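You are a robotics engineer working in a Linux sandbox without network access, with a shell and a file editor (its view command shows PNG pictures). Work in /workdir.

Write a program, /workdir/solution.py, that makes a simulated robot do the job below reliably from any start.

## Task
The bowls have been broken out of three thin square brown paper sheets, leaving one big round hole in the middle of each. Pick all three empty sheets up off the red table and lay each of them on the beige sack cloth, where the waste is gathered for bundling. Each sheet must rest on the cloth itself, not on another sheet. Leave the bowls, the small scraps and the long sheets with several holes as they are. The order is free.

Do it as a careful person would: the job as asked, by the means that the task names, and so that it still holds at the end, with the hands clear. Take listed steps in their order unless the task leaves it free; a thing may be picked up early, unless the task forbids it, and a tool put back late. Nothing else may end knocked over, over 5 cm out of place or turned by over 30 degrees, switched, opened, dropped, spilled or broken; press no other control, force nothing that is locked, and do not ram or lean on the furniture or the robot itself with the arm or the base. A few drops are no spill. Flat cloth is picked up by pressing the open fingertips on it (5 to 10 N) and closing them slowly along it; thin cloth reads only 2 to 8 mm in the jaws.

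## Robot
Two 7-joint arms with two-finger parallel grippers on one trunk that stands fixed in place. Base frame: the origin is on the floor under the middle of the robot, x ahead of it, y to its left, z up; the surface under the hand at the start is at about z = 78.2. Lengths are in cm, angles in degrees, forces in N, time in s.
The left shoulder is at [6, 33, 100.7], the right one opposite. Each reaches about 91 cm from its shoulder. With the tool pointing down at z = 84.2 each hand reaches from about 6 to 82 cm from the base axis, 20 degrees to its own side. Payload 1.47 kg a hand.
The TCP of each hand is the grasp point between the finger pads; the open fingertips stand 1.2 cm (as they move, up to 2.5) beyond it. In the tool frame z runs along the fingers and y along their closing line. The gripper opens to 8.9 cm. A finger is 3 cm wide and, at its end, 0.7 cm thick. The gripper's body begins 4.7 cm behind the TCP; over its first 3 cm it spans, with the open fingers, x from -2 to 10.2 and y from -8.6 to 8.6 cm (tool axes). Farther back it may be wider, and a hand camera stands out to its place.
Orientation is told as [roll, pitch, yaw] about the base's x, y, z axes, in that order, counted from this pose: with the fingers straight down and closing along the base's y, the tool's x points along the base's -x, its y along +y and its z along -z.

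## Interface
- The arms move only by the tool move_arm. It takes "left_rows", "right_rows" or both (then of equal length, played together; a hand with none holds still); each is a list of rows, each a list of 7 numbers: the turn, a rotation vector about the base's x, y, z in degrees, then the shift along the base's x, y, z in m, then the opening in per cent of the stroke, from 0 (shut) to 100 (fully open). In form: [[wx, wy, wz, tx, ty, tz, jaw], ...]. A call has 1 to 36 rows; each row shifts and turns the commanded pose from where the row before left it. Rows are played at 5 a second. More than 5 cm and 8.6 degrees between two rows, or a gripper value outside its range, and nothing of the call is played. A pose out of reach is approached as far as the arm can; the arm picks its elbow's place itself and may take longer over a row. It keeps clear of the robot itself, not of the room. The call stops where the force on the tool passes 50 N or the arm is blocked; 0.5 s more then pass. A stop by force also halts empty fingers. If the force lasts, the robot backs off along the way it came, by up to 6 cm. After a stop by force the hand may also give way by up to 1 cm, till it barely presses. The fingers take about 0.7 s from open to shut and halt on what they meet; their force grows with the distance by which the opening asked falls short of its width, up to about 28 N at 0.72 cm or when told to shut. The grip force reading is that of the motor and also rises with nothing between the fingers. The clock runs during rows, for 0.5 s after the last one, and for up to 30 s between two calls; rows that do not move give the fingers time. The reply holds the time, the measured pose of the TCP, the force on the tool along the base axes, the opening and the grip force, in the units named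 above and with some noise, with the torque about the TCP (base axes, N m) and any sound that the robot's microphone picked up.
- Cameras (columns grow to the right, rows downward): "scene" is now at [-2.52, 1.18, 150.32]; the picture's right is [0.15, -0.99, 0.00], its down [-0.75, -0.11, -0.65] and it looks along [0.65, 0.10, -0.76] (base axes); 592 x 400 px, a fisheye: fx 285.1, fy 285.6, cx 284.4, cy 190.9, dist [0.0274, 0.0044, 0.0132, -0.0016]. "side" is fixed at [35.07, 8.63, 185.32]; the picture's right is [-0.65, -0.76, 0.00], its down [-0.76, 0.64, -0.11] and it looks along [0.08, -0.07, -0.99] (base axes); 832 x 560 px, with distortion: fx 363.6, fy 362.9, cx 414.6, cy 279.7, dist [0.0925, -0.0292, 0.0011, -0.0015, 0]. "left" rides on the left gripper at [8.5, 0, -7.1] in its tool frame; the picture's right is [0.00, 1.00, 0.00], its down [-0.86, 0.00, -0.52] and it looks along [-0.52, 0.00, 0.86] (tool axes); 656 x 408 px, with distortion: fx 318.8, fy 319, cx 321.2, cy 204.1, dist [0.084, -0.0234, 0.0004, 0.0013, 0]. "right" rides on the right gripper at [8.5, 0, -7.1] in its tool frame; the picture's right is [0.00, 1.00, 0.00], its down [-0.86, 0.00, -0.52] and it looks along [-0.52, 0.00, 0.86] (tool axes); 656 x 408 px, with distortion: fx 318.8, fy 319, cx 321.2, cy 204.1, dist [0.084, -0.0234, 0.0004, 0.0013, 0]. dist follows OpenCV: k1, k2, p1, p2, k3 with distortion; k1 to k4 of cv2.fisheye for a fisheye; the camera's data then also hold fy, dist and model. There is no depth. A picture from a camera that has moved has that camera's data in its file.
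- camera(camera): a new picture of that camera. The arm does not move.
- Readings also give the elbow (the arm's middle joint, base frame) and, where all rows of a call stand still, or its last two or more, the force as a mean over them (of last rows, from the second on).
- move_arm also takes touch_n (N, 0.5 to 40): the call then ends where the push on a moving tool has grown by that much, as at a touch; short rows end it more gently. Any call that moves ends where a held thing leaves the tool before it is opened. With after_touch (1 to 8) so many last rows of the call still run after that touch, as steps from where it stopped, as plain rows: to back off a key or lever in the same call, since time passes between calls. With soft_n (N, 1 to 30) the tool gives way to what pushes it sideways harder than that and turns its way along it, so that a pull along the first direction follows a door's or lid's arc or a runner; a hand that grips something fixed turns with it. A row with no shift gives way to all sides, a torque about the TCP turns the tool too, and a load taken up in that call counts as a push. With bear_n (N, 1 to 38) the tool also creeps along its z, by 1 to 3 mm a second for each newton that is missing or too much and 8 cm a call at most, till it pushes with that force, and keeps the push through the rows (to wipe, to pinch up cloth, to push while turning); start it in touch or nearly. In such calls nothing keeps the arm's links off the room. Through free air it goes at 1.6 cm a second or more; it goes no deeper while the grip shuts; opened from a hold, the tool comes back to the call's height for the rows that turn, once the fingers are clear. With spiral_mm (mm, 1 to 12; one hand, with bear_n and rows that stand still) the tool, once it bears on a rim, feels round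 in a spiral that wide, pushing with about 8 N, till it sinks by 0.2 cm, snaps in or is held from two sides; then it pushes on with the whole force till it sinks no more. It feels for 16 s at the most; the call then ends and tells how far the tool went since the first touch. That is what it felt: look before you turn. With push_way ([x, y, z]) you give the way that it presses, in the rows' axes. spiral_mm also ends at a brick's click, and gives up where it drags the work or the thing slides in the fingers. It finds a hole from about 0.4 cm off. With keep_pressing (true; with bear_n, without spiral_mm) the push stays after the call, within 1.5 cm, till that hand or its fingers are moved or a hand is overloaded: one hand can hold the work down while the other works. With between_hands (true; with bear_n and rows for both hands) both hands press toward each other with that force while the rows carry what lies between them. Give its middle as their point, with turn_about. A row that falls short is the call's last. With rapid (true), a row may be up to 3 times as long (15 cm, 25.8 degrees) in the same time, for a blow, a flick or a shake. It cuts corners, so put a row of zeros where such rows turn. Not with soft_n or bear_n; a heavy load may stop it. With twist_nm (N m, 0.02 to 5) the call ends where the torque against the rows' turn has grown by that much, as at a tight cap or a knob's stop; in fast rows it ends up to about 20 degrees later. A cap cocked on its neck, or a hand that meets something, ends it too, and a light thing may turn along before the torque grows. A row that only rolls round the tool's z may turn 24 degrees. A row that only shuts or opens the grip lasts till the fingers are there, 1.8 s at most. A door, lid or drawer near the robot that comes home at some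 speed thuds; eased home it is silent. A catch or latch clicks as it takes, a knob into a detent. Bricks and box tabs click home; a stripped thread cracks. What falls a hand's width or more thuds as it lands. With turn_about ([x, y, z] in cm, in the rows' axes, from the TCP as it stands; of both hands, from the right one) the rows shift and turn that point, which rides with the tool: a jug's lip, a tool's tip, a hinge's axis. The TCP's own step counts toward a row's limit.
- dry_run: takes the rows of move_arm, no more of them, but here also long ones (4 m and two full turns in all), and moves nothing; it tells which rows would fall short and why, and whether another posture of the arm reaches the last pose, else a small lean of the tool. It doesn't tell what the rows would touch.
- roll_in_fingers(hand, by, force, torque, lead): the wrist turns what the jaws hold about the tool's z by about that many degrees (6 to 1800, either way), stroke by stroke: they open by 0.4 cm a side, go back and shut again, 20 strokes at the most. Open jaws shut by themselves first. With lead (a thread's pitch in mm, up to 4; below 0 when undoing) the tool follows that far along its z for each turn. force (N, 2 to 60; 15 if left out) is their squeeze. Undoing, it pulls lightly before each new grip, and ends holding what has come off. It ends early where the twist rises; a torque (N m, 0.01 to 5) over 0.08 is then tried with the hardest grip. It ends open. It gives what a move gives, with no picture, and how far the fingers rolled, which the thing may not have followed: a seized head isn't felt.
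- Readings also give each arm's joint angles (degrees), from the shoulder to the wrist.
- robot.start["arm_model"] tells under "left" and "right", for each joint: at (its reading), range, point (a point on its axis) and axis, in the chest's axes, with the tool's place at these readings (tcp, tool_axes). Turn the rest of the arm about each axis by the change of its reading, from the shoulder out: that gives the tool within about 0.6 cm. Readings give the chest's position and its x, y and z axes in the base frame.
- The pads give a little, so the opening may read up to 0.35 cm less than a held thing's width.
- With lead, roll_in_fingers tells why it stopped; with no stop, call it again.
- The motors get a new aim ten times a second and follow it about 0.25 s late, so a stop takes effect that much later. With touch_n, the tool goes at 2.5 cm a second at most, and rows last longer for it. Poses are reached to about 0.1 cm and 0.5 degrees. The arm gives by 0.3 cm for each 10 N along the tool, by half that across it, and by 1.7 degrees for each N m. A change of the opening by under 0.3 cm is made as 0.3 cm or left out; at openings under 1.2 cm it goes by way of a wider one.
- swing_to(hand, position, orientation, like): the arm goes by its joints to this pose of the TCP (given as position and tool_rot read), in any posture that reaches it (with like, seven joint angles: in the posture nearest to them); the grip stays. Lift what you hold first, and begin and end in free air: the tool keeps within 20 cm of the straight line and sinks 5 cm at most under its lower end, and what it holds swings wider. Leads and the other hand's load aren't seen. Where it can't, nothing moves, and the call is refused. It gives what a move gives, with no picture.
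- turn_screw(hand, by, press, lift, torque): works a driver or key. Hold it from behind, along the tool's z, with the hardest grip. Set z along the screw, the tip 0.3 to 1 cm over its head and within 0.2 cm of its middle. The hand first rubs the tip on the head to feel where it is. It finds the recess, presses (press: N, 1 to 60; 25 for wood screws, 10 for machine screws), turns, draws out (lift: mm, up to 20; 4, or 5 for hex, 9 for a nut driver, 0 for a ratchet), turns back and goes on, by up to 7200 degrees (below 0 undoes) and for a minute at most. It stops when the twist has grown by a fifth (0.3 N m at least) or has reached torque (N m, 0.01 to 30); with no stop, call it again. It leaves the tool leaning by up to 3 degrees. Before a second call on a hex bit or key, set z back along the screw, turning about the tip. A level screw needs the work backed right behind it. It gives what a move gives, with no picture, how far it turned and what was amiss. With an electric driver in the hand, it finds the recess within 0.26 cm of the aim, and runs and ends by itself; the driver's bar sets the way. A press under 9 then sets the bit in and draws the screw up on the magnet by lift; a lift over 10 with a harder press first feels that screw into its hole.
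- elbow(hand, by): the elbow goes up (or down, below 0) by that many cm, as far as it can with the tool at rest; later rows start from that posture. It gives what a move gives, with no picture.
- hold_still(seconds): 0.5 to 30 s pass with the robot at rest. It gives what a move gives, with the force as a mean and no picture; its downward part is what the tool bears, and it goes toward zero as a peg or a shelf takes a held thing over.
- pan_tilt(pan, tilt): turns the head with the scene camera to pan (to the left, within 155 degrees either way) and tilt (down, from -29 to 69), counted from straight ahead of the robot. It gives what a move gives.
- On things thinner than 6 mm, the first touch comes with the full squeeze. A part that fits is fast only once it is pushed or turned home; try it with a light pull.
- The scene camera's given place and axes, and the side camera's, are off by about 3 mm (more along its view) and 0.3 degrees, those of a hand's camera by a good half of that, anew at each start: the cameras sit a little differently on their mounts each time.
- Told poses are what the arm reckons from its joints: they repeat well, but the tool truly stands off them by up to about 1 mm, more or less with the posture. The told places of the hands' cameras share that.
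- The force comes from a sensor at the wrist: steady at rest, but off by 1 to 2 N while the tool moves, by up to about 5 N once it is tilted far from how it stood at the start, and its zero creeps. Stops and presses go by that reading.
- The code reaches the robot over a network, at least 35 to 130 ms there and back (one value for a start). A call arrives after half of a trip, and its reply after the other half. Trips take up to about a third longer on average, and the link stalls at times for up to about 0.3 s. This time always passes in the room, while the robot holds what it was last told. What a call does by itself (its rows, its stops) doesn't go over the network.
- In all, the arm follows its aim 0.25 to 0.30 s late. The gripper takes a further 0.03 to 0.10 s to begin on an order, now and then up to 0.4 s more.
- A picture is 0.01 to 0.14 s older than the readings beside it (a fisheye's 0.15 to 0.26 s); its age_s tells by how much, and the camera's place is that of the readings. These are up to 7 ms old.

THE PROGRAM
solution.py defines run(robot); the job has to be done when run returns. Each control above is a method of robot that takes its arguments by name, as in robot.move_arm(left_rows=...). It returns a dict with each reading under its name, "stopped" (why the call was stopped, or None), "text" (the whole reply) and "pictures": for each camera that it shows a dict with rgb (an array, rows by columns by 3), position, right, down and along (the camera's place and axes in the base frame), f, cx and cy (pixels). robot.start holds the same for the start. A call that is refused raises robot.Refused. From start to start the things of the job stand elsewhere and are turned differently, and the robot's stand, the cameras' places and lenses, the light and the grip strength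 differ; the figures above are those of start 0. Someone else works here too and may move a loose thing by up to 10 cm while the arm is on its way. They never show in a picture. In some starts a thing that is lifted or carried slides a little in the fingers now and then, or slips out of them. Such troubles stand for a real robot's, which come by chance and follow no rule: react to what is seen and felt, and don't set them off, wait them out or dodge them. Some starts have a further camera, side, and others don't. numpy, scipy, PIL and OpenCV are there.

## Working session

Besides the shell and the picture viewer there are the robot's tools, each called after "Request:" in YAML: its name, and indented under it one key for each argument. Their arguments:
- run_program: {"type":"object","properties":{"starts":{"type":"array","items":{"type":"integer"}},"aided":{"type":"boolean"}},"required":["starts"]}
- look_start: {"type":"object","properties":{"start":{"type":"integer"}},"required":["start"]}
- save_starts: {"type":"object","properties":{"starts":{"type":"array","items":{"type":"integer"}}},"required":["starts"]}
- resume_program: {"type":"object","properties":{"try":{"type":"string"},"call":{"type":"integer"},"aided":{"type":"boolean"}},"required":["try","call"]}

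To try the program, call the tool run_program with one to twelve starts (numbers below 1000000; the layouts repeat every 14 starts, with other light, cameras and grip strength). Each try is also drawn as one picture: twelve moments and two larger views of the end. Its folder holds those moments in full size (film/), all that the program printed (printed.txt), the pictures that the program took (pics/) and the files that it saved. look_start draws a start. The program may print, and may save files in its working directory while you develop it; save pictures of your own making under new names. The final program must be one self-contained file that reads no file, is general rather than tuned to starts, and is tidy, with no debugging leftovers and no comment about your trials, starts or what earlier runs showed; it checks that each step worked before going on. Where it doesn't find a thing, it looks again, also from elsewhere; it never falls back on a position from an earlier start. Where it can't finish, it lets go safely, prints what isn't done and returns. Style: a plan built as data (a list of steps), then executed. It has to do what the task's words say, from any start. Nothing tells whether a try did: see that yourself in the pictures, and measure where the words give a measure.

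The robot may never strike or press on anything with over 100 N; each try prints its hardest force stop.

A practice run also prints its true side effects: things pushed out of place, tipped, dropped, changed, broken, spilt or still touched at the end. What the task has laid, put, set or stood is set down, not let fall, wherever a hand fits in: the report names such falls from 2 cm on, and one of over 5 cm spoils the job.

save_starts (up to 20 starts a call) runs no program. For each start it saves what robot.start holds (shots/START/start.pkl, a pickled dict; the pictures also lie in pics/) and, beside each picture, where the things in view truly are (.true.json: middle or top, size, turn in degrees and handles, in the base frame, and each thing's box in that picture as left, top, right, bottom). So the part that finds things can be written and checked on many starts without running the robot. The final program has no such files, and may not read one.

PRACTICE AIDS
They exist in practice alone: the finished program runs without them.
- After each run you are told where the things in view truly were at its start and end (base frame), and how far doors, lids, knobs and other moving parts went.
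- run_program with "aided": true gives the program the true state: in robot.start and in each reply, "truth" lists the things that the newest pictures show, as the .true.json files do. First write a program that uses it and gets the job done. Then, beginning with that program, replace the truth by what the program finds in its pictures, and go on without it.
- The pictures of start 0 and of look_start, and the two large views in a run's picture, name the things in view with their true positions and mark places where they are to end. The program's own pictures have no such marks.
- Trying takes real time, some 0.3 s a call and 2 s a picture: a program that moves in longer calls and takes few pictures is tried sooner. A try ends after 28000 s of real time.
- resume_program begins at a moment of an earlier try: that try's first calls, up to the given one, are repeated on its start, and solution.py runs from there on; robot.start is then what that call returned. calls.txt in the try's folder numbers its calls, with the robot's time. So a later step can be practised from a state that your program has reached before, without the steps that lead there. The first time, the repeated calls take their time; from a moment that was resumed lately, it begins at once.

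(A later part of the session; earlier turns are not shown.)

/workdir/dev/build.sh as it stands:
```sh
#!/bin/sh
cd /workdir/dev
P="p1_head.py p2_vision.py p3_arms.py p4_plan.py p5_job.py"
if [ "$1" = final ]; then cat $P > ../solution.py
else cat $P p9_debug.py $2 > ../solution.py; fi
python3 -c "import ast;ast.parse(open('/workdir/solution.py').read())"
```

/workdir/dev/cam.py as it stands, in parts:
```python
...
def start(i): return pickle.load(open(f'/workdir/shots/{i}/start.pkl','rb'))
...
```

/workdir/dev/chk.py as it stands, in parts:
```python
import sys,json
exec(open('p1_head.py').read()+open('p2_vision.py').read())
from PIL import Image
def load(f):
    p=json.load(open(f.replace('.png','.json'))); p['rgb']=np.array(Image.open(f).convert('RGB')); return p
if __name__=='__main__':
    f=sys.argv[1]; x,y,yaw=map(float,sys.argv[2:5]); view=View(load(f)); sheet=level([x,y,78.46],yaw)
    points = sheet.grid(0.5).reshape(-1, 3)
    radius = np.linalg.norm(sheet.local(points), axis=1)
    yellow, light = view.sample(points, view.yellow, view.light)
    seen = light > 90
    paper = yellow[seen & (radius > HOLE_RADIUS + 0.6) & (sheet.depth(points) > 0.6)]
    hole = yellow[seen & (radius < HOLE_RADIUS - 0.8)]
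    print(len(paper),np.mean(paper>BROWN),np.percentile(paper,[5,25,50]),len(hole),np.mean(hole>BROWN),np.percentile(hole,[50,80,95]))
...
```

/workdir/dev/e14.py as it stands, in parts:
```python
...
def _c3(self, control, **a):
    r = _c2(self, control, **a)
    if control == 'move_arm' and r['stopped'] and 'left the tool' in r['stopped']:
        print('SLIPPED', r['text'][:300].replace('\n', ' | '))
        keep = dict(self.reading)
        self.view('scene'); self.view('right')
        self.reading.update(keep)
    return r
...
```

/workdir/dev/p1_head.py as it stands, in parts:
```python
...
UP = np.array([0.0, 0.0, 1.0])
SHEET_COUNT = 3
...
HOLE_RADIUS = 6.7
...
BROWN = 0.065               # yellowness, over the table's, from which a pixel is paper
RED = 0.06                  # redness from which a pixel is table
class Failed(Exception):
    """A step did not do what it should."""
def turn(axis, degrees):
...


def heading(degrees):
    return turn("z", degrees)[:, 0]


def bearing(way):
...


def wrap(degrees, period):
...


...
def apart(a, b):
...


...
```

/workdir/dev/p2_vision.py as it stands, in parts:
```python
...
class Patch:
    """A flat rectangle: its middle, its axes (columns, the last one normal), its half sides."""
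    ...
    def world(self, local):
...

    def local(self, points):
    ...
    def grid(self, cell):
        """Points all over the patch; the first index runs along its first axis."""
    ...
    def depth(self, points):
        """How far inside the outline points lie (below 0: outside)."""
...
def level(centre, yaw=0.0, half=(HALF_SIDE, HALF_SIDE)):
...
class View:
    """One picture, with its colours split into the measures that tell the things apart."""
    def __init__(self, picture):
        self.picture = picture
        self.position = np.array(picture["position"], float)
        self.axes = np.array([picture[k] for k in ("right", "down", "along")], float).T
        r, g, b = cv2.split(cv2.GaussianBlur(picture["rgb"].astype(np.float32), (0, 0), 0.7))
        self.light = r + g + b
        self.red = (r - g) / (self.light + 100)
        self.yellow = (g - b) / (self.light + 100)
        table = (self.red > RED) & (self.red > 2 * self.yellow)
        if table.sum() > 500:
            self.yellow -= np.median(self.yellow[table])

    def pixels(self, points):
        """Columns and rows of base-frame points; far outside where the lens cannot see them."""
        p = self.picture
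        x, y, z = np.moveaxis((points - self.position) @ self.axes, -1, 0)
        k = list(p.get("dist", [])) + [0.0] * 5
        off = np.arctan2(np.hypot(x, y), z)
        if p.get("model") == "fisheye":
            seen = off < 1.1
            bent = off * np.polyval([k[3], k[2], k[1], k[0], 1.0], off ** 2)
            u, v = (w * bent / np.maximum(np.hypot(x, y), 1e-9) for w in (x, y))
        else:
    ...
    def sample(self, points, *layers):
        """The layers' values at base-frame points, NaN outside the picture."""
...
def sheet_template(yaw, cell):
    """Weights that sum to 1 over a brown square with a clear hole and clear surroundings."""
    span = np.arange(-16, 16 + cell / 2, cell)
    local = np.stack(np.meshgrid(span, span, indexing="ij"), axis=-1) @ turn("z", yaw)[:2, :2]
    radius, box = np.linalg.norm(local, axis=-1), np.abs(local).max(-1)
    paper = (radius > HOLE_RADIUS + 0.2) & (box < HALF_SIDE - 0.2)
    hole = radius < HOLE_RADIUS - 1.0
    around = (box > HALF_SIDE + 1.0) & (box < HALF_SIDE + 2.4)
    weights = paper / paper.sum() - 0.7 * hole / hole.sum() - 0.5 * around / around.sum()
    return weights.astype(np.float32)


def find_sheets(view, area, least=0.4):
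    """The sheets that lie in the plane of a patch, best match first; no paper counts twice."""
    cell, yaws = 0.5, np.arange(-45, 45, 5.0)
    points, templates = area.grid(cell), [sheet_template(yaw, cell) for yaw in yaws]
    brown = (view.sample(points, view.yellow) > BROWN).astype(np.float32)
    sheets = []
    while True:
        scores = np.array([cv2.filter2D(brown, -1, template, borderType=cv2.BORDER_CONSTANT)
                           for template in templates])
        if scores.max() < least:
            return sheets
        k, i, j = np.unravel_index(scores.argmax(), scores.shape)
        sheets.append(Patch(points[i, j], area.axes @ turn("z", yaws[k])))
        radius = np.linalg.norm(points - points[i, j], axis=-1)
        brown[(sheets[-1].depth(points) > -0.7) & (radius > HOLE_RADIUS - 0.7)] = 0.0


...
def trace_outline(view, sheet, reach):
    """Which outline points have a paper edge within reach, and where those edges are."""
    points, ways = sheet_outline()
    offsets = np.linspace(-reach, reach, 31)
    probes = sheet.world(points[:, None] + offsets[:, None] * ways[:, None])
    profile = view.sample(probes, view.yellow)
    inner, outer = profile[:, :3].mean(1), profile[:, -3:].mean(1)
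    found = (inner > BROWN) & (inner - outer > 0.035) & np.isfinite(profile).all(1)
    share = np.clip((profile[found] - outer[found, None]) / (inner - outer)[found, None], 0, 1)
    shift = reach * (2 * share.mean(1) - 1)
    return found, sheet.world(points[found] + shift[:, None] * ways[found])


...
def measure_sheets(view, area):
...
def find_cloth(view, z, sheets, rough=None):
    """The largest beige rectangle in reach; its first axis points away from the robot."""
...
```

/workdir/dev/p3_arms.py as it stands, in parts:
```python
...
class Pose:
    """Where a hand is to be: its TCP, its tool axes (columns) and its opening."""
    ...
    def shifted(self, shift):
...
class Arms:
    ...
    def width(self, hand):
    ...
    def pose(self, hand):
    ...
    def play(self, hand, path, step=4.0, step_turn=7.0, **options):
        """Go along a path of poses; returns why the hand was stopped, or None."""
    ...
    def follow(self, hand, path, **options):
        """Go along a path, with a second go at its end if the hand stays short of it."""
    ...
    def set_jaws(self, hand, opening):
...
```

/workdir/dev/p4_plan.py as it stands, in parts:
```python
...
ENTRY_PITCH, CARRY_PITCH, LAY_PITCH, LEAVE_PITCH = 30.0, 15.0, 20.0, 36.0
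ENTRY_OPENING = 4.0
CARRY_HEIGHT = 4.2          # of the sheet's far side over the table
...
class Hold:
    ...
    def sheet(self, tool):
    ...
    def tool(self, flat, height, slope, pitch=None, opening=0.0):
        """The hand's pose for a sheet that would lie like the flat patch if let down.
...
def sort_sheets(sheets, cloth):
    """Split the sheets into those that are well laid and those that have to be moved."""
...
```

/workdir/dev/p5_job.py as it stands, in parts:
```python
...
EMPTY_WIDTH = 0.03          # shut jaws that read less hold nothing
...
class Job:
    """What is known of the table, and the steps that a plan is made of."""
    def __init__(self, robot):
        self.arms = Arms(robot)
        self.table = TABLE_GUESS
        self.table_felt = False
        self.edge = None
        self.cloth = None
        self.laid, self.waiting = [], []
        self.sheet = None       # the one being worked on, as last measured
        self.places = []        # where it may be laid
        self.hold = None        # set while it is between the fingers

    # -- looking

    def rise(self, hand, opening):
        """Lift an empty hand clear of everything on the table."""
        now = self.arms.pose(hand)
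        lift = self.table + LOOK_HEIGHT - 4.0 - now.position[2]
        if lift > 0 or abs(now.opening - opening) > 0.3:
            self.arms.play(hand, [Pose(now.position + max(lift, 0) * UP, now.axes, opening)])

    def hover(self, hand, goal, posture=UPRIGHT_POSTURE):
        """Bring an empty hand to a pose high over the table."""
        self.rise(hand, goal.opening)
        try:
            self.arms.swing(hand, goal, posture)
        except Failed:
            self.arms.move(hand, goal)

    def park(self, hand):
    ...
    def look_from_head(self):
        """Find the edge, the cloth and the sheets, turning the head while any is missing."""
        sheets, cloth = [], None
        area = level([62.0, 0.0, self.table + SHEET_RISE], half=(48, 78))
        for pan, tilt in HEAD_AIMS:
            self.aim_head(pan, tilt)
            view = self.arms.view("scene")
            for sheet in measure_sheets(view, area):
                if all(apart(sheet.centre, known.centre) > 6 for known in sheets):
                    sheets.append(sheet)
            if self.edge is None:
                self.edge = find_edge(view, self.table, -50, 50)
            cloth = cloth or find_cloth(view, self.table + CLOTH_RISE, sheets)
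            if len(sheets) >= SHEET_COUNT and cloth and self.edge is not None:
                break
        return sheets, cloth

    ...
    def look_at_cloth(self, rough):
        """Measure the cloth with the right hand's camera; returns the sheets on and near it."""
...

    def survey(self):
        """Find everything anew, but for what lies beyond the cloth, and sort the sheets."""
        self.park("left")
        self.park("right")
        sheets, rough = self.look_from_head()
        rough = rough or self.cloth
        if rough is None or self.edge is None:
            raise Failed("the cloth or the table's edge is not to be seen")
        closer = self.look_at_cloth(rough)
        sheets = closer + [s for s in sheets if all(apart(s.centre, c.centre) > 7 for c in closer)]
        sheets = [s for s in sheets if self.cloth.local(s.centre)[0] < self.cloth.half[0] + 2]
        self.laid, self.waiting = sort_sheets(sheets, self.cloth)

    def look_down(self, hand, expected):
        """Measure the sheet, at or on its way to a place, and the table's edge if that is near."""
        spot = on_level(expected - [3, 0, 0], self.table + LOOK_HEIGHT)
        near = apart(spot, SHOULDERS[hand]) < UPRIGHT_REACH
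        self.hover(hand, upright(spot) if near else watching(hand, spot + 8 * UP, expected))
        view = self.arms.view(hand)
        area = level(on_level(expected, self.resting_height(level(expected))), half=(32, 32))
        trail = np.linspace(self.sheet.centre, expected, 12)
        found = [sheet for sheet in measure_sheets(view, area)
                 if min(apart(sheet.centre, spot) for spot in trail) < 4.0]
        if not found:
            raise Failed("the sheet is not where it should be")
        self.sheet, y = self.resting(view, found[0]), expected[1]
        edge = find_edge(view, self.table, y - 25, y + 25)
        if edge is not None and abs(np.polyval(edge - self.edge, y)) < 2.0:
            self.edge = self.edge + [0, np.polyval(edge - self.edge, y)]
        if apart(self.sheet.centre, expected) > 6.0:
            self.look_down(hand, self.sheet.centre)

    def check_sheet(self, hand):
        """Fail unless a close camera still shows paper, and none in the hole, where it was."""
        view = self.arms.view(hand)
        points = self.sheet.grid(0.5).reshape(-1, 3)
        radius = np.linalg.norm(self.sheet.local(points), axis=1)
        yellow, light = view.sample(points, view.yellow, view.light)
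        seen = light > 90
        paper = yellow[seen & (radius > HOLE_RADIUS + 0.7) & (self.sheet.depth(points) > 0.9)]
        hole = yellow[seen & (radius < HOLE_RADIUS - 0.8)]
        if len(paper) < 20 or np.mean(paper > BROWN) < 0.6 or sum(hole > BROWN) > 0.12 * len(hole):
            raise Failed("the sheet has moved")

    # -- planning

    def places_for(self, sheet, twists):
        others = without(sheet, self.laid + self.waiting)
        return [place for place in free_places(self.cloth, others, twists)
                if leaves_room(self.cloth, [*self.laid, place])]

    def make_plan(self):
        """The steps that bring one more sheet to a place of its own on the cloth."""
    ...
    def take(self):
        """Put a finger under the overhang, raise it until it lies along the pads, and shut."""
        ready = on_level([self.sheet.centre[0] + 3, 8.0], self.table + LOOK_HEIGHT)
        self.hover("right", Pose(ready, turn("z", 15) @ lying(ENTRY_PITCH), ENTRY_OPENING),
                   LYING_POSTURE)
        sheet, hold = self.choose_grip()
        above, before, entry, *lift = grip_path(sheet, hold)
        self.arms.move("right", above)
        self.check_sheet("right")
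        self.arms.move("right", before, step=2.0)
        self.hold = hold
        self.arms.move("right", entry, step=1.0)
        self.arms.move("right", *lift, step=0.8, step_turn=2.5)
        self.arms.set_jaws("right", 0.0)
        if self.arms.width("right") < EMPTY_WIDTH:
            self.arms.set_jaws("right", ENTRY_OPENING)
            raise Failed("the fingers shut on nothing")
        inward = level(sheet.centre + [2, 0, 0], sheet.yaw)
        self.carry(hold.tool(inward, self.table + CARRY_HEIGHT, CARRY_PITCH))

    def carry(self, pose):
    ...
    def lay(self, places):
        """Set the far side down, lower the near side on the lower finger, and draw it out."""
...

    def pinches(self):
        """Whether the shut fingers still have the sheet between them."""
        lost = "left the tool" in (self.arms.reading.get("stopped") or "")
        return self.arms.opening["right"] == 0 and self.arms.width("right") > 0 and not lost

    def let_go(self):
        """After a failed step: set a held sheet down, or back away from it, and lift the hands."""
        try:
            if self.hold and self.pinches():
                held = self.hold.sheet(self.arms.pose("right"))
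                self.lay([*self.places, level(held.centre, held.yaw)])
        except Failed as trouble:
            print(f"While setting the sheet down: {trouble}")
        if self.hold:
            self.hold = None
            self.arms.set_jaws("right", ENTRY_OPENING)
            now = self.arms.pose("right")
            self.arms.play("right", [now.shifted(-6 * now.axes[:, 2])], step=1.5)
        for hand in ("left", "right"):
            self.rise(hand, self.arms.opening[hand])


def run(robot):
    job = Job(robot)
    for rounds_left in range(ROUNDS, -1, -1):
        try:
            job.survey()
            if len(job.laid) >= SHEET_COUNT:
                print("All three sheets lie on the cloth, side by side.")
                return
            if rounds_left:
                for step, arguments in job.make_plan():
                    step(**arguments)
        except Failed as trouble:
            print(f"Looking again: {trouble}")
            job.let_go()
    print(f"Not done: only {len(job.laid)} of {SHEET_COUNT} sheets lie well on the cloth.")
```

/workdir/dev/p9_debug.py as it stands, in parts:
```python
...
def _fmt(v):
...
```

```bash
cd /workdir/dev && grep -E "take|inspect|lay " ../runs/034_start4209/printed.txt | cut -c1-150; python3 - <<'EOF'
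from PIL import Image
d='../runs/032_start4209/pics/'
a=Image.open(d+'161_scene.png').crop((170,150,370,330)).resize((600,540),Image.LANCZOS)
b=Image.open(d+'174_scene.png').crop((220,90,440,240)).resize((792,540),Image.LANCZOS)
import glob
r=[f for f in sorted(glob.glob(d+'*_right.png')) if int(f.split('/')[-1][:3])>174][0]
c=Image.open(r)
W=Image.new('RGB',(1392,540+408)); W.paste(a,(0,0)); W.paste(b,(600,0)); W.paste(c,(0,540)); W.save('v.png'); print(r)
EOF
cat slips.py | head -40
```

```text
  68.5 take [] ->  H(8.2,0.0,0) az -0 w 0.1 dry=1
  70.6 inspect [] ->  H(8.6,-0.5,-0)P(45.5,1.4,84.6 y-0 t15) dry=1
  84.8 lay [[P(86.4,-45.8,78.7 y-20 t0)]] ->   dry=2
 150.2 take [] ->  H(8.2,0.0,-1) az 0 w 0.1 dry=3
 152.0 inspect [] ->  H(9.0,-0.5,-2)P(45.4,1.6,84.5 y-2 t15) dry=3
 164.8 lay [[P(66.9,-37.5,78.7 y-20 t0)]] ->   dry=4
 252.4 take [] ->  H(8.2,0.0,-2) az 0 w 0.1 dry=5
 254.2 inspect [] ->  H(8.9,-0.5,-2)P(45.2,1.4,84.5 y-3 t15) dry=5
 267.3 lay [[P(80.0,-18.7,78.7 y-20 t0)]] ->   dry=6
../runs/032_start4209/pics/185_right.png
import re,glob,sys,numpy as np
exec(open('p1_head.py').read()); DOWN=np.diag([-1.,1,-1])
for d in sorted(sum((glob.glob(f'/workdir/runs/{p}*') for p in sys.argv[1:]),[])):
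    out=[];cur=[]
    for l in open(d+'/printed.txt'):
        m=re.match(r" +\. ([\d.]+) r (\[.*?\]) (\[.*?\]) F.* w([\d.]+) q.*\['(\[.*?\]) ([-\d.]+) (\d+)'",l)
        if m and float(m[4])<0.5 and eval(m[3])[0]>50:
            A=turn('xyz',eval(m[3]))@DOWN; h=(np.array(eval(m[5]))-eval(m[2]))@A
            cur.append([h[2],h[0],wrap(float(m[6])-bearing(A[:,2]),90)])
        elif cur and (not m or float(m[4])>0.5) and re.match(r' +\. ',l):
            c=np.array(cur); out.append(f'{c[0].round(1)} d{(c[-1]-c[0]).round(1)}'); cur=[]
    print(d.split('/')[-1].ljust(13),' | '.join(out))
```

View /workdir/dev/v.png

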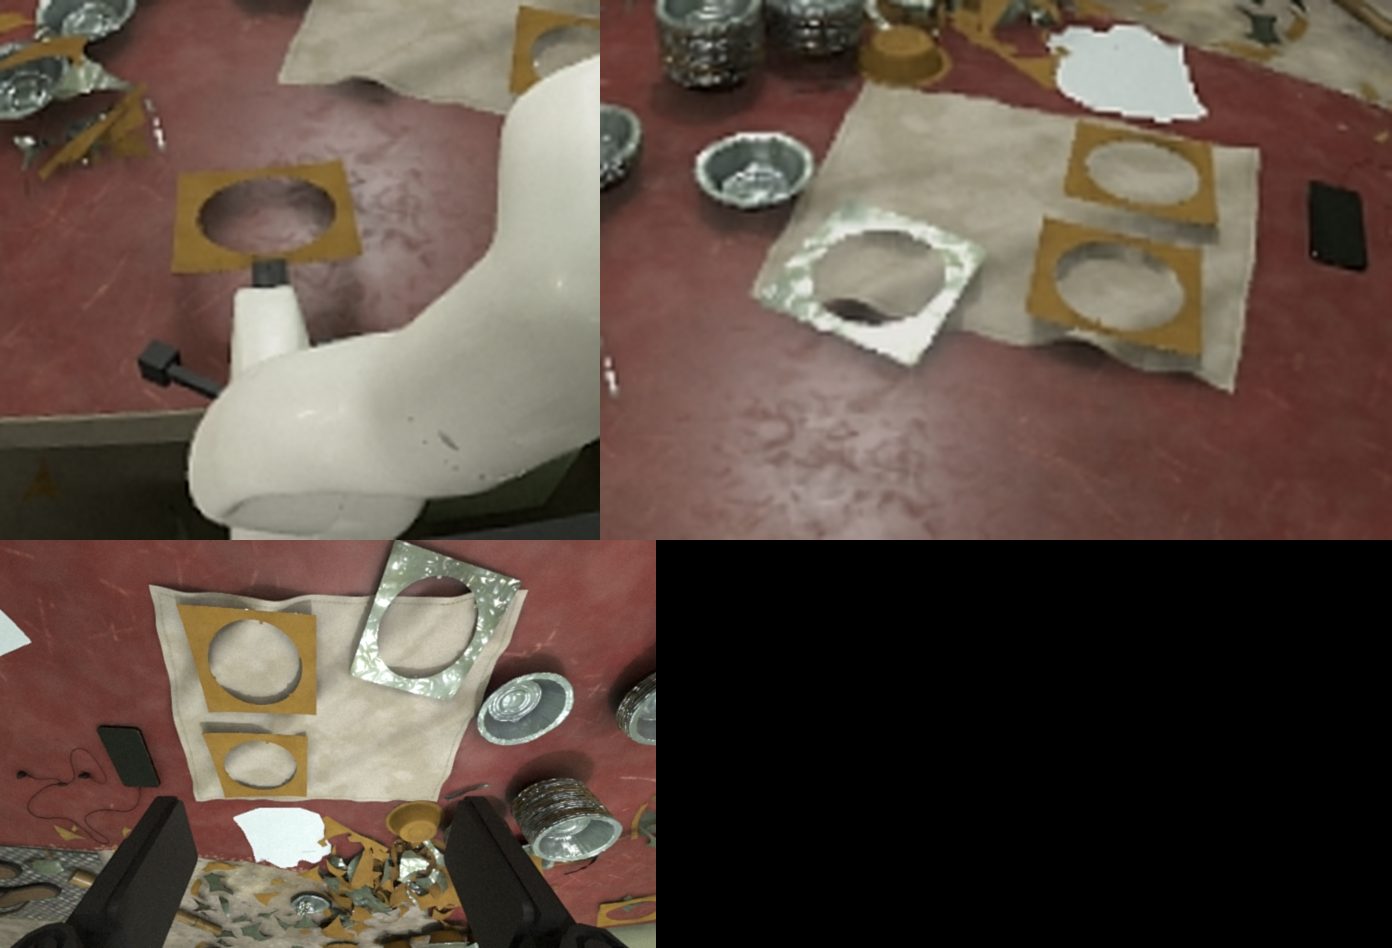

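```bash
cd /workdir/dev && cat > held.py <<'EOF'
import sys,glob,os
src=open('p1_head.py').read()+open('p2_vision.py').read()+open('p3_arms.py').read()+open('p4_plan.py').read()
exec(src); exec(open('chk.py').read().split("if __name__")[0].split('\n',2)[2])
from multiprocessing import Pool
def one(d):
    fs=sorted(glob.glob(d+'/pics/*.png')); out=[]
    for e,f in zip(fs,fs[1:]):
        if f.endswith('scene.png') and e.endswith('right.png'):
            p=load(e)
            if p['position'][2]>100 or int(os.path.basename(f)[:3])-int(os.path.basename(e)[:3])>12 or abs(p['along'][2])>0.8: continue
            edge=29.4 if EDGE[d] else 24.4
            area=Patch(np.array([edge+15.3,2,84.6]),turn('y',15),(20,20))
            S=[s for s in measure_sheets(View(load(f)),area) if apart(s.centre,area.centre)<5]
            out.append([round(float(s.centre[0]-edge-15),1) for s in S[:1]])
    return os.path.basename(d),out
D=sorted(glob.glob('../runs/029*')+glob.glob('../runs/03[0124]*'))
EDGE={d:int(d.split('start')[1])%14 not in (1,5,8,10,13) for d in D}
if __name__=='__main__':
    with Pool(2) as P:
        for n,o in P.map(one,D): print(n,o)
EOF
python3 held.py | paste - - ; python3 slips.py 019 021 034
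```

```text
019_start10   [ 8.9  0.1 -1.9] d[-0.  -0.   0.5] | [ 9.5  0.2 19.6] d[ 0.  -0.   0.7] | [8.9 0.1 4.4] d[ 1.6  2.2 -0.8]
019_start11   [10.   0.1 28.8] d[-0.  -0.   0.6] | [  8.9  -0.2 -13.2] d[ 0.   0.1 -0.9] | [ 9.9 -0.  25.6] d[-0.   0.   0.8]
019_start12   [ 8.4 -0.1 -1.2] d[-0.4  0.   1. ] | [8.5 0.1 1.1] d[-0.7 -0.1  0.2] | [  8.9  -0.2 -13.9] d[-0.3 -0.4 -3.1]
019_start13   [8.9 0.1 8.2] d[-0.5 -0.2 -0.7] | [ 8.8 -0.1  0.6] d[-0.  -0.1 -0.7] | [  9.3   0.1 -16.7] d[ 0.  -0.1 -0.1]
019_start9    [ 8.9 -0.  -3.3] d[-0.4  0.1 -1.2] | [ 8.7  0.  -7.3] d[0.  0.  0.2] | [8.9 0.2 0.8] d[-0.   0.   0.7]
021_start14   [ 8.8 -0.2 -1.4] d[ 0.   0.  -0.2] | [  8.9   0.  -10.4] d[ 0.1  0.1 -0.6] | [ 8.8 -0.  -0.1] d[ 0.  -0.1 -0.3]
021_start15   [8.8 0.  6.3] d[0.  0.1 1.4] | [ 9.1  1.  -8.4] d[-0.   0.  -0.4] | [ 8.7 -0.1  4. ] d[-0.1  0.  -0.1]
021_start16   [8.9 0.1 0.2] d[ 0.  -0.   0.1] | [ 8.6 -0.  -0.2] d[-0.   0.   0.4] | [ 8.7 -0.2 -3.6] d[-0.1  0.1 -0.6]
021_start17   [ 8.8 -0.1  3.9] d[ 0.  -0.1 -0.4] | [10.   0.  24.9] d[ 0.1 -0.   0.4] | [ 8.8 -0.2  8.3] d[-0.6  0.   1.1]
021_start18   [ 9.   0.1 -0.4] d[-0.   0.1  0.7] | [ 8.9 -0.1 -7.6] d[ 0.  -0.   0.4] | [ 8.9  0.1 -1.9] d[ 0.  -0.1  0.3]
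021_start19   [ 10.    0.1 -22.9] d[ 0.   0.  -0.5] | [ 9.7  0.  23.6] d[ 0.  -0.1 -0.1] | [ 8.8 -0.  -0.3] d[-0.   0.   0.4]
021_start20   [ 9.1  0.  -0.2] d[0.1 0.2 0. ] | [ 9.  -0.2 -7.4] d[0.  0.  0.2] | [ 8.8 -0.1 -1.4] d[-0.  -0.  -0.1]
021_start21   [ 10.2  -0.2 -25.8] d[-0.5 -0.8 -7.1] | [ 8.6 -0.1  0.7] d[-0.3  0.1  1.4] | [ 9.  -0.3 -9.1] d[-0.6  0.2 -0.9]
021_start22   [8.9 0.4 4.3] d[ 0.  -0.1 -0. ] | [  9.3   0.  -17.5] d[ 0.1  0.  -0.1] | [  9.1   0.  -14.6] d[ 0.  -0.  -0.2]
021_start23   [ 9.2 -0.2  0.8] d[ 0.1  0.  -0.3] | [ 8.9  0.2 -2.2] d[ 0.   0.  -0.4] | [9.  0.2 0.1] d[-0.   0.1 -0.7]
034_start4209 [ 8.6 -0.2 -0.4] d[-0.9 -0.  -1.5] | [ 9.   0.1 -0.1] d[ 0.  -0.  -0.8] | [ 8.8 -0.1 -2.2] d[0.1 0.  0.4]multiprocessing.pool.RemoteTraceback: 
"""
Traceback (most recent call last):
  File "/workdir/dev/held.py", line 9, in one
    p=load(e)
  File "<string>", line 3, in load
NameError: name 'json' is not defined. Did you forget to import 'json'?
"""

The above exception was the direct cause of the following exception:

Traceback (most recent call last):
  File "/workdir/dev/held.py", line 20, in <module>
    for n,o in P.map(one,D): print(n,o)
               ~~~~~^^^^^^^
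NameError: name 'json' is not defined
```

```bash
cd /workdir/dev && sed -i 's/^import sys,glob,os/import sys,glob,os,json/' held.py && python3 held.py | paste - - ; grep -n -A9 " take " ../runs/034_start4209/printed.txt | cut -c1-210 | head -14; grep -B7 " take " ../runs/034_start4209/printed.txt | cut -c1-210 | head -7
```

```text
029_start100 [[1.2], [0.7], [0.8]]	029_start101 [[0.8], [1.2], [1.5]]
029_start102 [[1.4], [1.6], [1.8]]	029_start103 [[1.6], [1.5], [1.0]]
029_start104 [[2.0], [2.0], [2.1]]	029_start105 [[1.3], [1.6], [1.8]]
029_start106 [[0.9], [1.4], [1.1]]	030_start107 [[0.7], [1.3], [1.2]]
030_start108 [[1.7], [2.1], [1.6]]	030_start109 [[2.5], [2.3], [2.2]]
030_start110 [[1.0], [0.9], [1.2]]	030_start111 [[0.7], [0.7], [1.0]]
030_start112 [[1.0], [1.0], [1.1]]	030_start113 [[0.7], [0.8], [1.2]]
030_start2001 [[1.7], [2.0], [2.5]]	030_start3456 [[1.2], [1.5], [1.5]]
030_start500123 [[0.6], [0.6], [0.5]]	030_start77777 [[1.4], [1.2], [1.6]]
030_start918273 [[1.0], [0.8], [1.3]]	031_start4200 [[0.7], [0.7], [0.4]]
031_start4201 [[0.9], [1.1], [1.1]]	031_start4202 [[1.0], [0.5], [0.7]]
031_start4203 [[2.2], [2.4], [2.0]]	031_start4204 [[1.4], [1.2], [1.4]]
031_start4205 [[2.0], [2.0], [1.4]]	031_start4206 [[0.7], [0.8], [1.0]]
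032_start271828 [[2.0], [1.8], [1.8]]	032_start31415 [[1.2], [1.2], [1.4]]
032_start4207 [[1.7], [1.9], [1.7]]	032_start4208 [[1.8], [1.7], [1.5]]
032_start4209 [[1.0], [0.7], [1.5]]	032_start4210 [[1.7], [2.2], [1.9]]
032_start4211 [[2.2], [1.0], [1.6]]	032_start4212 [[1.2], [1.1], [1.3]]
032_start4213 [[0.6], [0.8], [1.5]]	032_start654321 [[1.2], [1.2], [0.8]]
032_start808080 [[1.1], [1.0], [1.0]]	032_start999001 [[1.4], [1.6], [1.8]]
034_start4209 [[1.3], [1.1], [0.8]]	
37:  68.5 take [] ->  H(8.2,0.0,0) az -0 w 0.1 dry=1
38-      . 70.6 r [37.22, 2.0, 86.84] [75.0, -0.4, -90.1] F[1.5, 0.4, 2.7] w0.1 q[73, 14, 1, 142, -98, 70, 65]  ['[45.6, 1.8, 84.8] 90.0 15']
39-      TRUTH scene [((36.6, -33.6, 78.5), 94.0, 0), ((39.5, -6.9, 78.4), -90.0, 0), ((45.6, 1.7, 84.8), 90.0, 15)] [[80.7, -30.9, 79.0]]
40-  70.6 inspect [] ->  H(8.6,-0.5,-0)P(45.5,1.4,84.6 y-0 t15) dry=1
41-      . 76.3 r [78.95, -42.33, 88.31] [70.4, 0.1, -109.5] F[1.1, 1.3, 2.3] w0.07 q[17, 42, -27, 92, -155, 19, 88]  ['[85.7, -45.0, 85.9] 69.0 20']
42-      . 78.0 r [78.96, -42.66, 85.14] [69.8, -0.1, -110.1] F[1.1, 0.9, 2.3] w0.07 q[16, 45, -26, 92, -154, 21, 88]  ['[85.7, -45.4, 82.7] 68.0 20']
43-      . 79.0 r [78.96, -42.65, 85.17] [69.8, -0.1, -110.1] F[1.2, 0.8, 2.3] w1.29 q[16, 45, -26, 92, -154, 21, 88]  ['[85.7, -45.4, 82.1] 68.0 20']
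44-      . 81.0 r [78.77, -42.42, 82.91] [53.9, -0.1, -109.8] F[0.9, 0.8, 1.8] w2.59 q[13, 52, -29, 76, -146, -5, 82]  ['[86.2, -45.6, 80.6] 69.0 9']
45-      . 83.4 r [74.1, -40.78, 83.37] [54.1, 0.1, -109.8] F[0.6, 0.9, 1.8] w2.59 q[17, 42, -28, 92, -152, 2, 85]  ['[86.2, -45.6, 80.2] 70.0 6']
46-      . 84.8 r [71.24, -39.79, 95.26] [53.9, 0.1, -109.7] F[1.1, 1.1, 1.5] w2.59 q[34, 31, -49, 96, -144, -11, 78]  
--
81: 150.2 take [] ->  H(8.2,0.0,-1) az 0 w 0.1 dry=3
82-      . 152.0 r [36.65, 2.06, 86.83] [75.1, 0.7, -90.1] F[1.3, 0.6, 2.7] w0.1 q[72, 14, 3, 142, -98, 71, 66]  ['[45.4, 2.2, 84.7] -90.0 15']
83-      TRUTH scene [((36.6, -33.6, 78.5), 94.0, 0), ((45.4, 2.2, 84.6), -90.0, 15), ((86.2, -45.6, 80.2), 70.0, 6)] [[80.6, -30.9, 78.9]]
      . 59.0 rS [36.3, 8.03, 97.17] [60.2, -0.2, -74.8] F[1.1, 0.4, 2.0] w3.99 q[64, -6, 2, 139, -90, 42, 32]  ['[33.0, 14.0, 78.5] 90.0 0']
      . 60.7 r [21.76, 14.1, 86.48] [59.6, 0.2, -90.4] F[1.2, 1.0, 2.0] w3.99 q[79, 21, 16, 121, -71, 73, 51]  ['[33.0, 14.0, 78.5] 90.0 0']
      . 62.0 r [21.85, 14.13, 81.46] [60.3, 0.1, -89.9] F[1.3, 0.7, 2.0] w3.99 q[82, 28, 13, 120, -75, 72, 57]  ['[33.0, 14.0, 78.5] 90.0 0']
      . 63.6 r [26.07, 14.11, 79.05] [59.8, -0.3, -90.0] F[0.8, 0.7, 2.0] w3.99 q[78, 32, 10, 120, -79, 67, 57]  ['[33.0, 14.0, 78.5] 90.0 0']
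      . 66.5 r [25.75, 14.19, 83.82] [75.0, 0.2, -89.7] F[1.5, 0.6, 2.7] w1.19 q[85, 32, 9, 119, -83, 82, 61]  ['[33.9, 14.0, 81.0] 90.0 17']
      . 67.5 r [25.75, 14.19, 83.82] [75.0, 0.2, -89.7] F[1.4, 0.5, 2.7] w0.1 q[85, 32, 9, 119, -83, 82, 61]  ['[34.1, 14.0, 81.7] 90.0 15']
      . 68.5 r [27.64, 14.12, 86.74] [75.0, 0.1, -90.2] F[1.1, 0.5, 2.5] w0.1 q[83, 28, 8, 120, -83, 81, 58]  ['[36.0, 13.9, 84.7] 90.0 15']
```

```bash
cd /workdir/dev && cat > foil0.py <<'EOF'
exec(open('chk.py').read().split("if __name__")[0])
d='../runs/032_start4209/pics/'
sh=level([72.1,-12.7,79.7],51); cl=level([92,-20,79.3],-20,(6,6)); tb=level([50,-30,78.2],0,(6,6)); gl=level([48,-5,78.2],0,(5,5))
ims=[]
for n in ('174_scene','185_right'):
    v=View(load(d+n+'.png'))
    P=sh.grid(0.4).reshape(-1,3); P=P[(np.linalg.norm(sh.local(P),axis=1)>7.3)&(sh.depth(P)>0.7)]
    for name,Q in (('foil',P),('cloth',cl.grid(.4).reshape(-1,3)),('table',tb.grid(.4).reshape(-1,3)),('glare',gl.grid(.4).reshape(-1,3))):
        r,y,l=v.sample(Q,v.red,v.yellow,v.light)
        if np.isfinite(r).any(): print(n,name,'red',np.nanpercentile(r,[5,50,95]).round(3),'yel',np.nanpercentile(y,[5,50,95]).round(3),'light',np.nanpercentile(l,[5,50,95]).round(0))
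    ims.append(np.clip(128+v.red*3000,0,255).astype(np.uint8)[:400])
Image.fromarray(np.hstack(ims)).save('v.png')
import glob
print('cloth redness over starts')
for cam in ('right','scene'):
  out=[]
  for r in sorted(glob.glob('../runs/03[012]*')):
    f=sorted(glob.glob(r+f'/pics/*_{cam}.png'))[1]; v=View(load(f))
    Q=level([80,-26,79.2],-20,(10,14)).grid(.5).reshape(-1,3); x=v.sample(Q,v.red); out.append((np.nanmedian(x),np.nanmedian(x)-np.nanpercentile(x,2)))
  print(cam,np.round(np.min(out,0),3),np.round(np.median(out,0),3),np.round(np.max(out,0),3))
EOF
python3 foil0.py
```

```text
174_scene foil red [-0.017 -0.006  0.003] yel [-0.018 -0.003  0.013] light [442. 575. 678.]
174_scene cloth red [0.009 0.011 0.013] yel [0.008 0.014 0.016] light [406. 440. 473.]
174_scene table red [0.084 0.099 0.115] yel [-0.007 -0.003 -0.001] light [211. 237. 279.]
174_scene glare red [0.03  0.038 0.052] yel [-0.016 -0.014 -0.01 ] light [349. 402. 450.]
185_right foil red [-0.024 -0.018 -0.003] yel [-0.017  0.009  0.026] light [349. 523. 749.]
185_right cloth red [0.006 0.009 0.013] yel [0.007 0.013 0.017] light [496. 545. 587.]
185_right table red [0.109 0.123 0.134] yel [-0.004 -0.001  0.002] light [240. 258. 274.]
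cloth redness over starts
right [-0.011  0.002] [0.011 0.003] [0.027 0.004]
scene [-0.005  0.002] [0.011 0.003] [0.028 0.004]
```

View /workdir/dev/v.png

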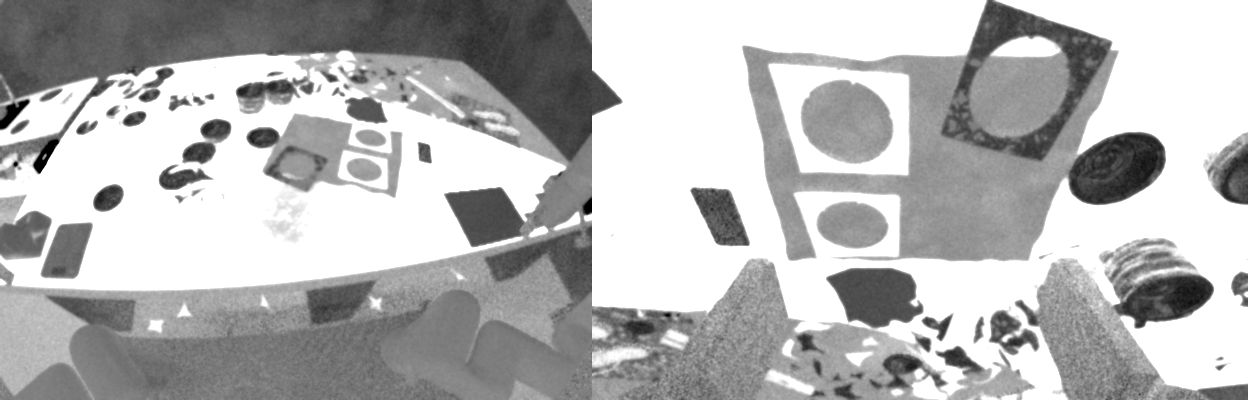

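```bash
cd /workdir/dev && mkdir -p bak3 && cp p?_*.py bak3/ && python3 - <<'EOF'
s=open('p2_vision.py').read()
s=s.replace('''        table = (self.red > RED) & (self.red > 2 * self.yellow)
        if table.sum() > 500:
            self.yellow -= np.median(self.yellow[table])

''','''        table = (self.red > RED) & (self.red > 2 * self.yellow)
        if table.sum() > 500:
            self.yellow -= np.median(self.yellow[table])
        self.paper = self.yellow

    def accept_foil(self, cloth):
        """Count a sheet's foil side as paper too: it is bright, and less red than the cloth."""
        red, yellow = self.sample(cloth.grid(1.0), self.red, self.yellow)
        beige = red[(red < RED) & (yellow < 0.035)]
        limit = (np.median(beige) if len(beige) > 500 else 0.02) - 0.007
        foil = np.clip(BROWN + 8 * (limit - self.red), 0.0, 2 * BROWN)
        self.paper = np.maximum(self.yellow, foil * (self.light > 0.9 * np.median(self.light)))

''')
s=s.replace('''    brown = (view.sample(points, view.yellow) > BROWN).astype(np.float32)
    sheets = []
    while True:
        scores = np.array([cv2.filter2D(brown, -1,''','''    paper = (view.sample(points, view.paper) > BROWN).astype(np.float32)
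    sheets = []
    while True:
        scores = np.array([cv2.filter2D(paper, -1,''')
s=s.replace("        brown[(sheets[-1]","        paper[(sheets[-1]")
s=s.replace("    profile = view.sample(probes, view.yellow)","    profile = view.sample(probes, view.paper)")
s=s.replace("over a brown square with","over a paper square with")
open('p2_vision.py','w').write(s)

s=open('p5_job.py').read()
s=s.replace('''        self.laid, self.waiting = [], []
''','''        self.laid, self.waiting = [], []
        self.either_side = False    # whether a sheet may lie with its foil side up
''')
s=s.replace('''    # -- looking

''','''    # -- looking

    def view(self, camera):
        view = self.arms.view(camera)
        if self.either_side:
            view.accept_foil(self.cloth)
        return view

''')
head,tail=s.split("    def rise(self")
s=head+"    def rise(self"+tail.replace("self.arms.view(","self.view(")
old=s[s.index("    def survey(self):"):s.index("    def look_down(self")]
new='''    def look_round(self):
        """Find everything anew; returns the sheets, but for what lies beyond the cloth."""
        self.park("left")
        self.park("right")
        sheets, rough = self.look_from_head()
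        rough = rough or self.cloth
        if rough is None or self.edge is None:
            raise Failed("the cloth or the table's edge is not to be seen")
        closer = self.look_at_cloth(rough)
        sheets = closer + [s for s in sheets if all(apart(s.centre, c.centre) > 7 for c in closer)]
        return [s for s in sheets if self.cloth.local(s.centre)[0] < self.cloth.half[0] + 2]

    def survey(self):
        """Sort the sheets into laid and waiting ones; one that is missing may have turned over."""
        for either_side in (False, True):
            self.either_side = either_side
            sheets = self.look_round()
            if len(sheets) >= SHEET_COUNT:
                break
        self.laid, self.waiting = sort_sheets(sheets, self.cloth)

'''
s=s.replace(old,new)
old=s[s.index("        yellow, light = view.sample(points, view.yellow, view.light)\n        seen"):s.index("    # -- planning")]
new='''        paper, light = view.sample(points, view.paper, view.light)
        seen = (light > 90) & (points[:, 0] > np.polyval(self.edge, points[:, 1]) + 1.0)
        rim = paper[seen & (radius > HOLE_RADIUS + 0.7) & (self.sheet.depth(points) > 0.9)]
        hole = paper[seen & (radius < HOLE_RADIUS - 0.8)]
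        if len(rim) < 20 or np.mean(rim > BROWN) < 0.6 or sum(hole > BROWN) > 0.12 * len(hole):
            raise Failed("the sheet has moved")

'''
new=new.replace('''        seen = (light > 90) & (points[:, 0] > np.polyval(self.edge, points[:, 1]) + 1.0)
''','''        seen, on_table = light > 90, points[:, 0] > np.polyval(self.edge, points[:, 1]) + 1.0
''').replace("hole = paper[seen & (radius","hole = paper[seen & on_table & (radius")
s=s.replace(old,new)
old=s[s.index("    def pinches(self):"):s.index("def run(robot)")]
new='''    def pinches(self):
        """Whether the fingers are shut, with the sheet still between them."""
        lost = "left the tool" in (self.arms.reading.get("stopped") or "")
        shut = self.arms.opening["right"] == 0
        return shut and not lost and self.arms.width("right") > EMPTY_WIDTH

    def back_out(self):
        """Open the fingers and draw them straight back, as a sheet may still lean on them."""
        self.hold = None
        self.arms.set_jaws("right", ENTRY_OPENING)
        now = self.arms.pose("right")
        length = np.clip(now.position[0] - np.polyval(self.edge, now.position[1]) + 8, 6, 15)
        back = -heading(bearing(now.axes[:, 2]))
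        self.arms.play("right", [now.shifted(length * back)], step=1.0)

    def let_go(self):
        """After a failed step: leave no sheet in the air, and lift the hands clear."""
        try:
            if self.hold and self.pinches():
                held = self.hold.sheet(self.arms.pose("right"))
                self.lay([*self.places, level(held.centre, held.yaw)])
        except Failed as trouble:
            print(f"While setting the sheet down: {trouble}")
        if self.hold:
            self.back_out()
        for hand in ("left", "right"):
            self.rise(hand, self.arms.opening[hand])


'''
s=s.replace(old,new)
s=s.replace('''        if self.arms.width("right") < EMPTY_WIDTH:
            self.arms.set_jaws("right", ENTRY_OPENING)
            raise Failed("the fingers shut on nothing")
''','''        if not self.pinches():
            raise Failed("the fingers shut on nothing")
''')
open('p5_job.py','w').write(s)
EOF
cat e12.py; cat > foil1.py <<'EOF'
import glob
exec(open('chk.py').read().split("if __name__")[0])
d='../runs/032_start4209/pics/'
cloth=level([81.5,-31.4,78.7],-21,(20,25))
for f in sorted(glob.glob(d+'*.png')):
    n=int(f.split('/')[-1][:3])
    if not 170<n<186: continue
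    v=View(load(f)); v.accept_foil(cloth)
    area=level([62,0,78.45],half=(48,78)) if 'scene' in f else level([81,-31,80],half=(42,45))
    S=measure_sheets(v,area); print(n,[(s.centre[:2].round(1).tolist(),round(s.yaw)) for s in S])
    c=find_cloth(v,78.7,S,None if 'scene' in f else cloth); print('   ',c and (c.centre.round(1),round(c.yaw),np.round(c.half,1)))
EOF
python3 foil1.py
```

```text
_lay=Job.lay
_drop={'n':0}
def _dl(self,places):
    seed=int(self.arms.robot.start['pictures']['scene']['rgb'][::7,::7].sum())
    rng=np.random.default_rng(seed); k=rng.choice([0,0,1,2]); f=rng.uniform(0.35,0.85)
    _drop['n']+=1
    if _drop['n']-1==k:
        now=self.hold.sheet(self.arms.pose('right')); p=places[0]
        mid=level(now.centre+(p.centre-now.centre)*f, now.yaw+wrap(p.yaw-now.yaw,360)*f)
        self.carry(self.hold.tool(mid,self.table+CARRY_HEIGHT-1.0,LAY_PITCH))
        self.arms.set_jaws('right',6.0)
        here=self.arms.pose('right'); back=-heading(bearing(here.axes[:,2]))
        self.arms.play('right',[here.shifted(6*back+1.5*UP)],step=3.0)
        self.arms.set_jaws('right',0.0)
        print(f'DROPPED k={k} f={f:.2f} {_fmt(mid)}')
        raise Failed('test drop')
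    return _lay(self,places)
Job.lay=_dl
174 [([74.0, -13.5], -35), ([69.8, -38.4], -20), ([89.1, -47.7], -23)]
    (array([ 82.4, -32.3,  78.7]), -24, array([20.1, 25.4]))
177 [([74.3, -13.7], -35), ([70.1, -38.7], -20), ([89.1, -47.9], -19)]
    (array([ 82.8, -32.5,  78.7]), -24, array([20. , 25.5]))
180 [([73.4, -13.3], -35), ([69.3, -38.1], -20), ([88.5, -47.4], -21)]
    (array([ 82. , -32.1,  78.7]), -24, array([19.7, 25.2]))
183 [([74.2, -13.5], -34), ([70.0, -38.3], -20), ([89.0, -47.6], -19)]
    (array([ 82.6, -32.2,  78.7]), -25, array([19.8, 25.3]))
185 [([71.9, -12.7], -36), ([67.5, -36.8], -20), ([85.9, -45.7], -19)]
    (array([ 81.5, -31.6,  78.7]), -24, array([20.2, 25.3]))
```

```bash
cd /workdir/dev && sed -i 's/foil \* (self.light > 0.9 \* np.median(self.light)))/foil * (self.light > 220))/' p2_vision.py && cat > e15.py <<'EOF'


_lay=Job.lay
_drop={'n':0}
def _dl(self,places):
    seed=int(self.arms.robot.start['pictures']['scene']['rgb'][::7,::7].sum())
    rng=np.random.default_rng(seed); k=rng.choice([1,2,2]); f=rng.choice([0.1,0.25,0.5,0.65,0.8])
    _drop['n']+=1
    if _drop['n']-1==k:
        now=self.hold.sheet(self.arms.pose('right')); p=places[0]
        if k==1: p=level(self.cloth.world([-4,11]),self.cloth.yaw)
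        mid=level(now.centre+(p.centre-now.centre)*f, now.yaw+wrap(p.yaw-now.yaw,360)*f)
        low=self.hold.tool(mid,self.table+CARRY_HEIGHT,LAY_PITCH); high=low.shifted(12*UP)
        self.carry(high)
        rolled=[Pose(high.position,high.axes@turn('z',-a),0.0) for a in (60,120,180)]
        self.arms.follow('right',rolled)
        self.arms.follow('right',[rolled[-1].shifted(-14*UP)],step=1.5)
        self.arms.set_jaws('right',2.0)
        here=self.arms.pose('right'); back=-heading(bearing(here.axes[:,2]))
        self.arms.play('right',[here.shifted(6*back)],step=1.0)
        self.arms.play('right',[here.shifted(6*back+14*UP)])
        self.hold=None
        print(f'DROPPED flipped k={k} f={f:.2f} {_fmt(mid)}')
        raise Failed('test flip')
    return _lay(self,places)
Job.lay=_dl
EOF
./build.sh debug e15.py
```

```text
(no output)
```

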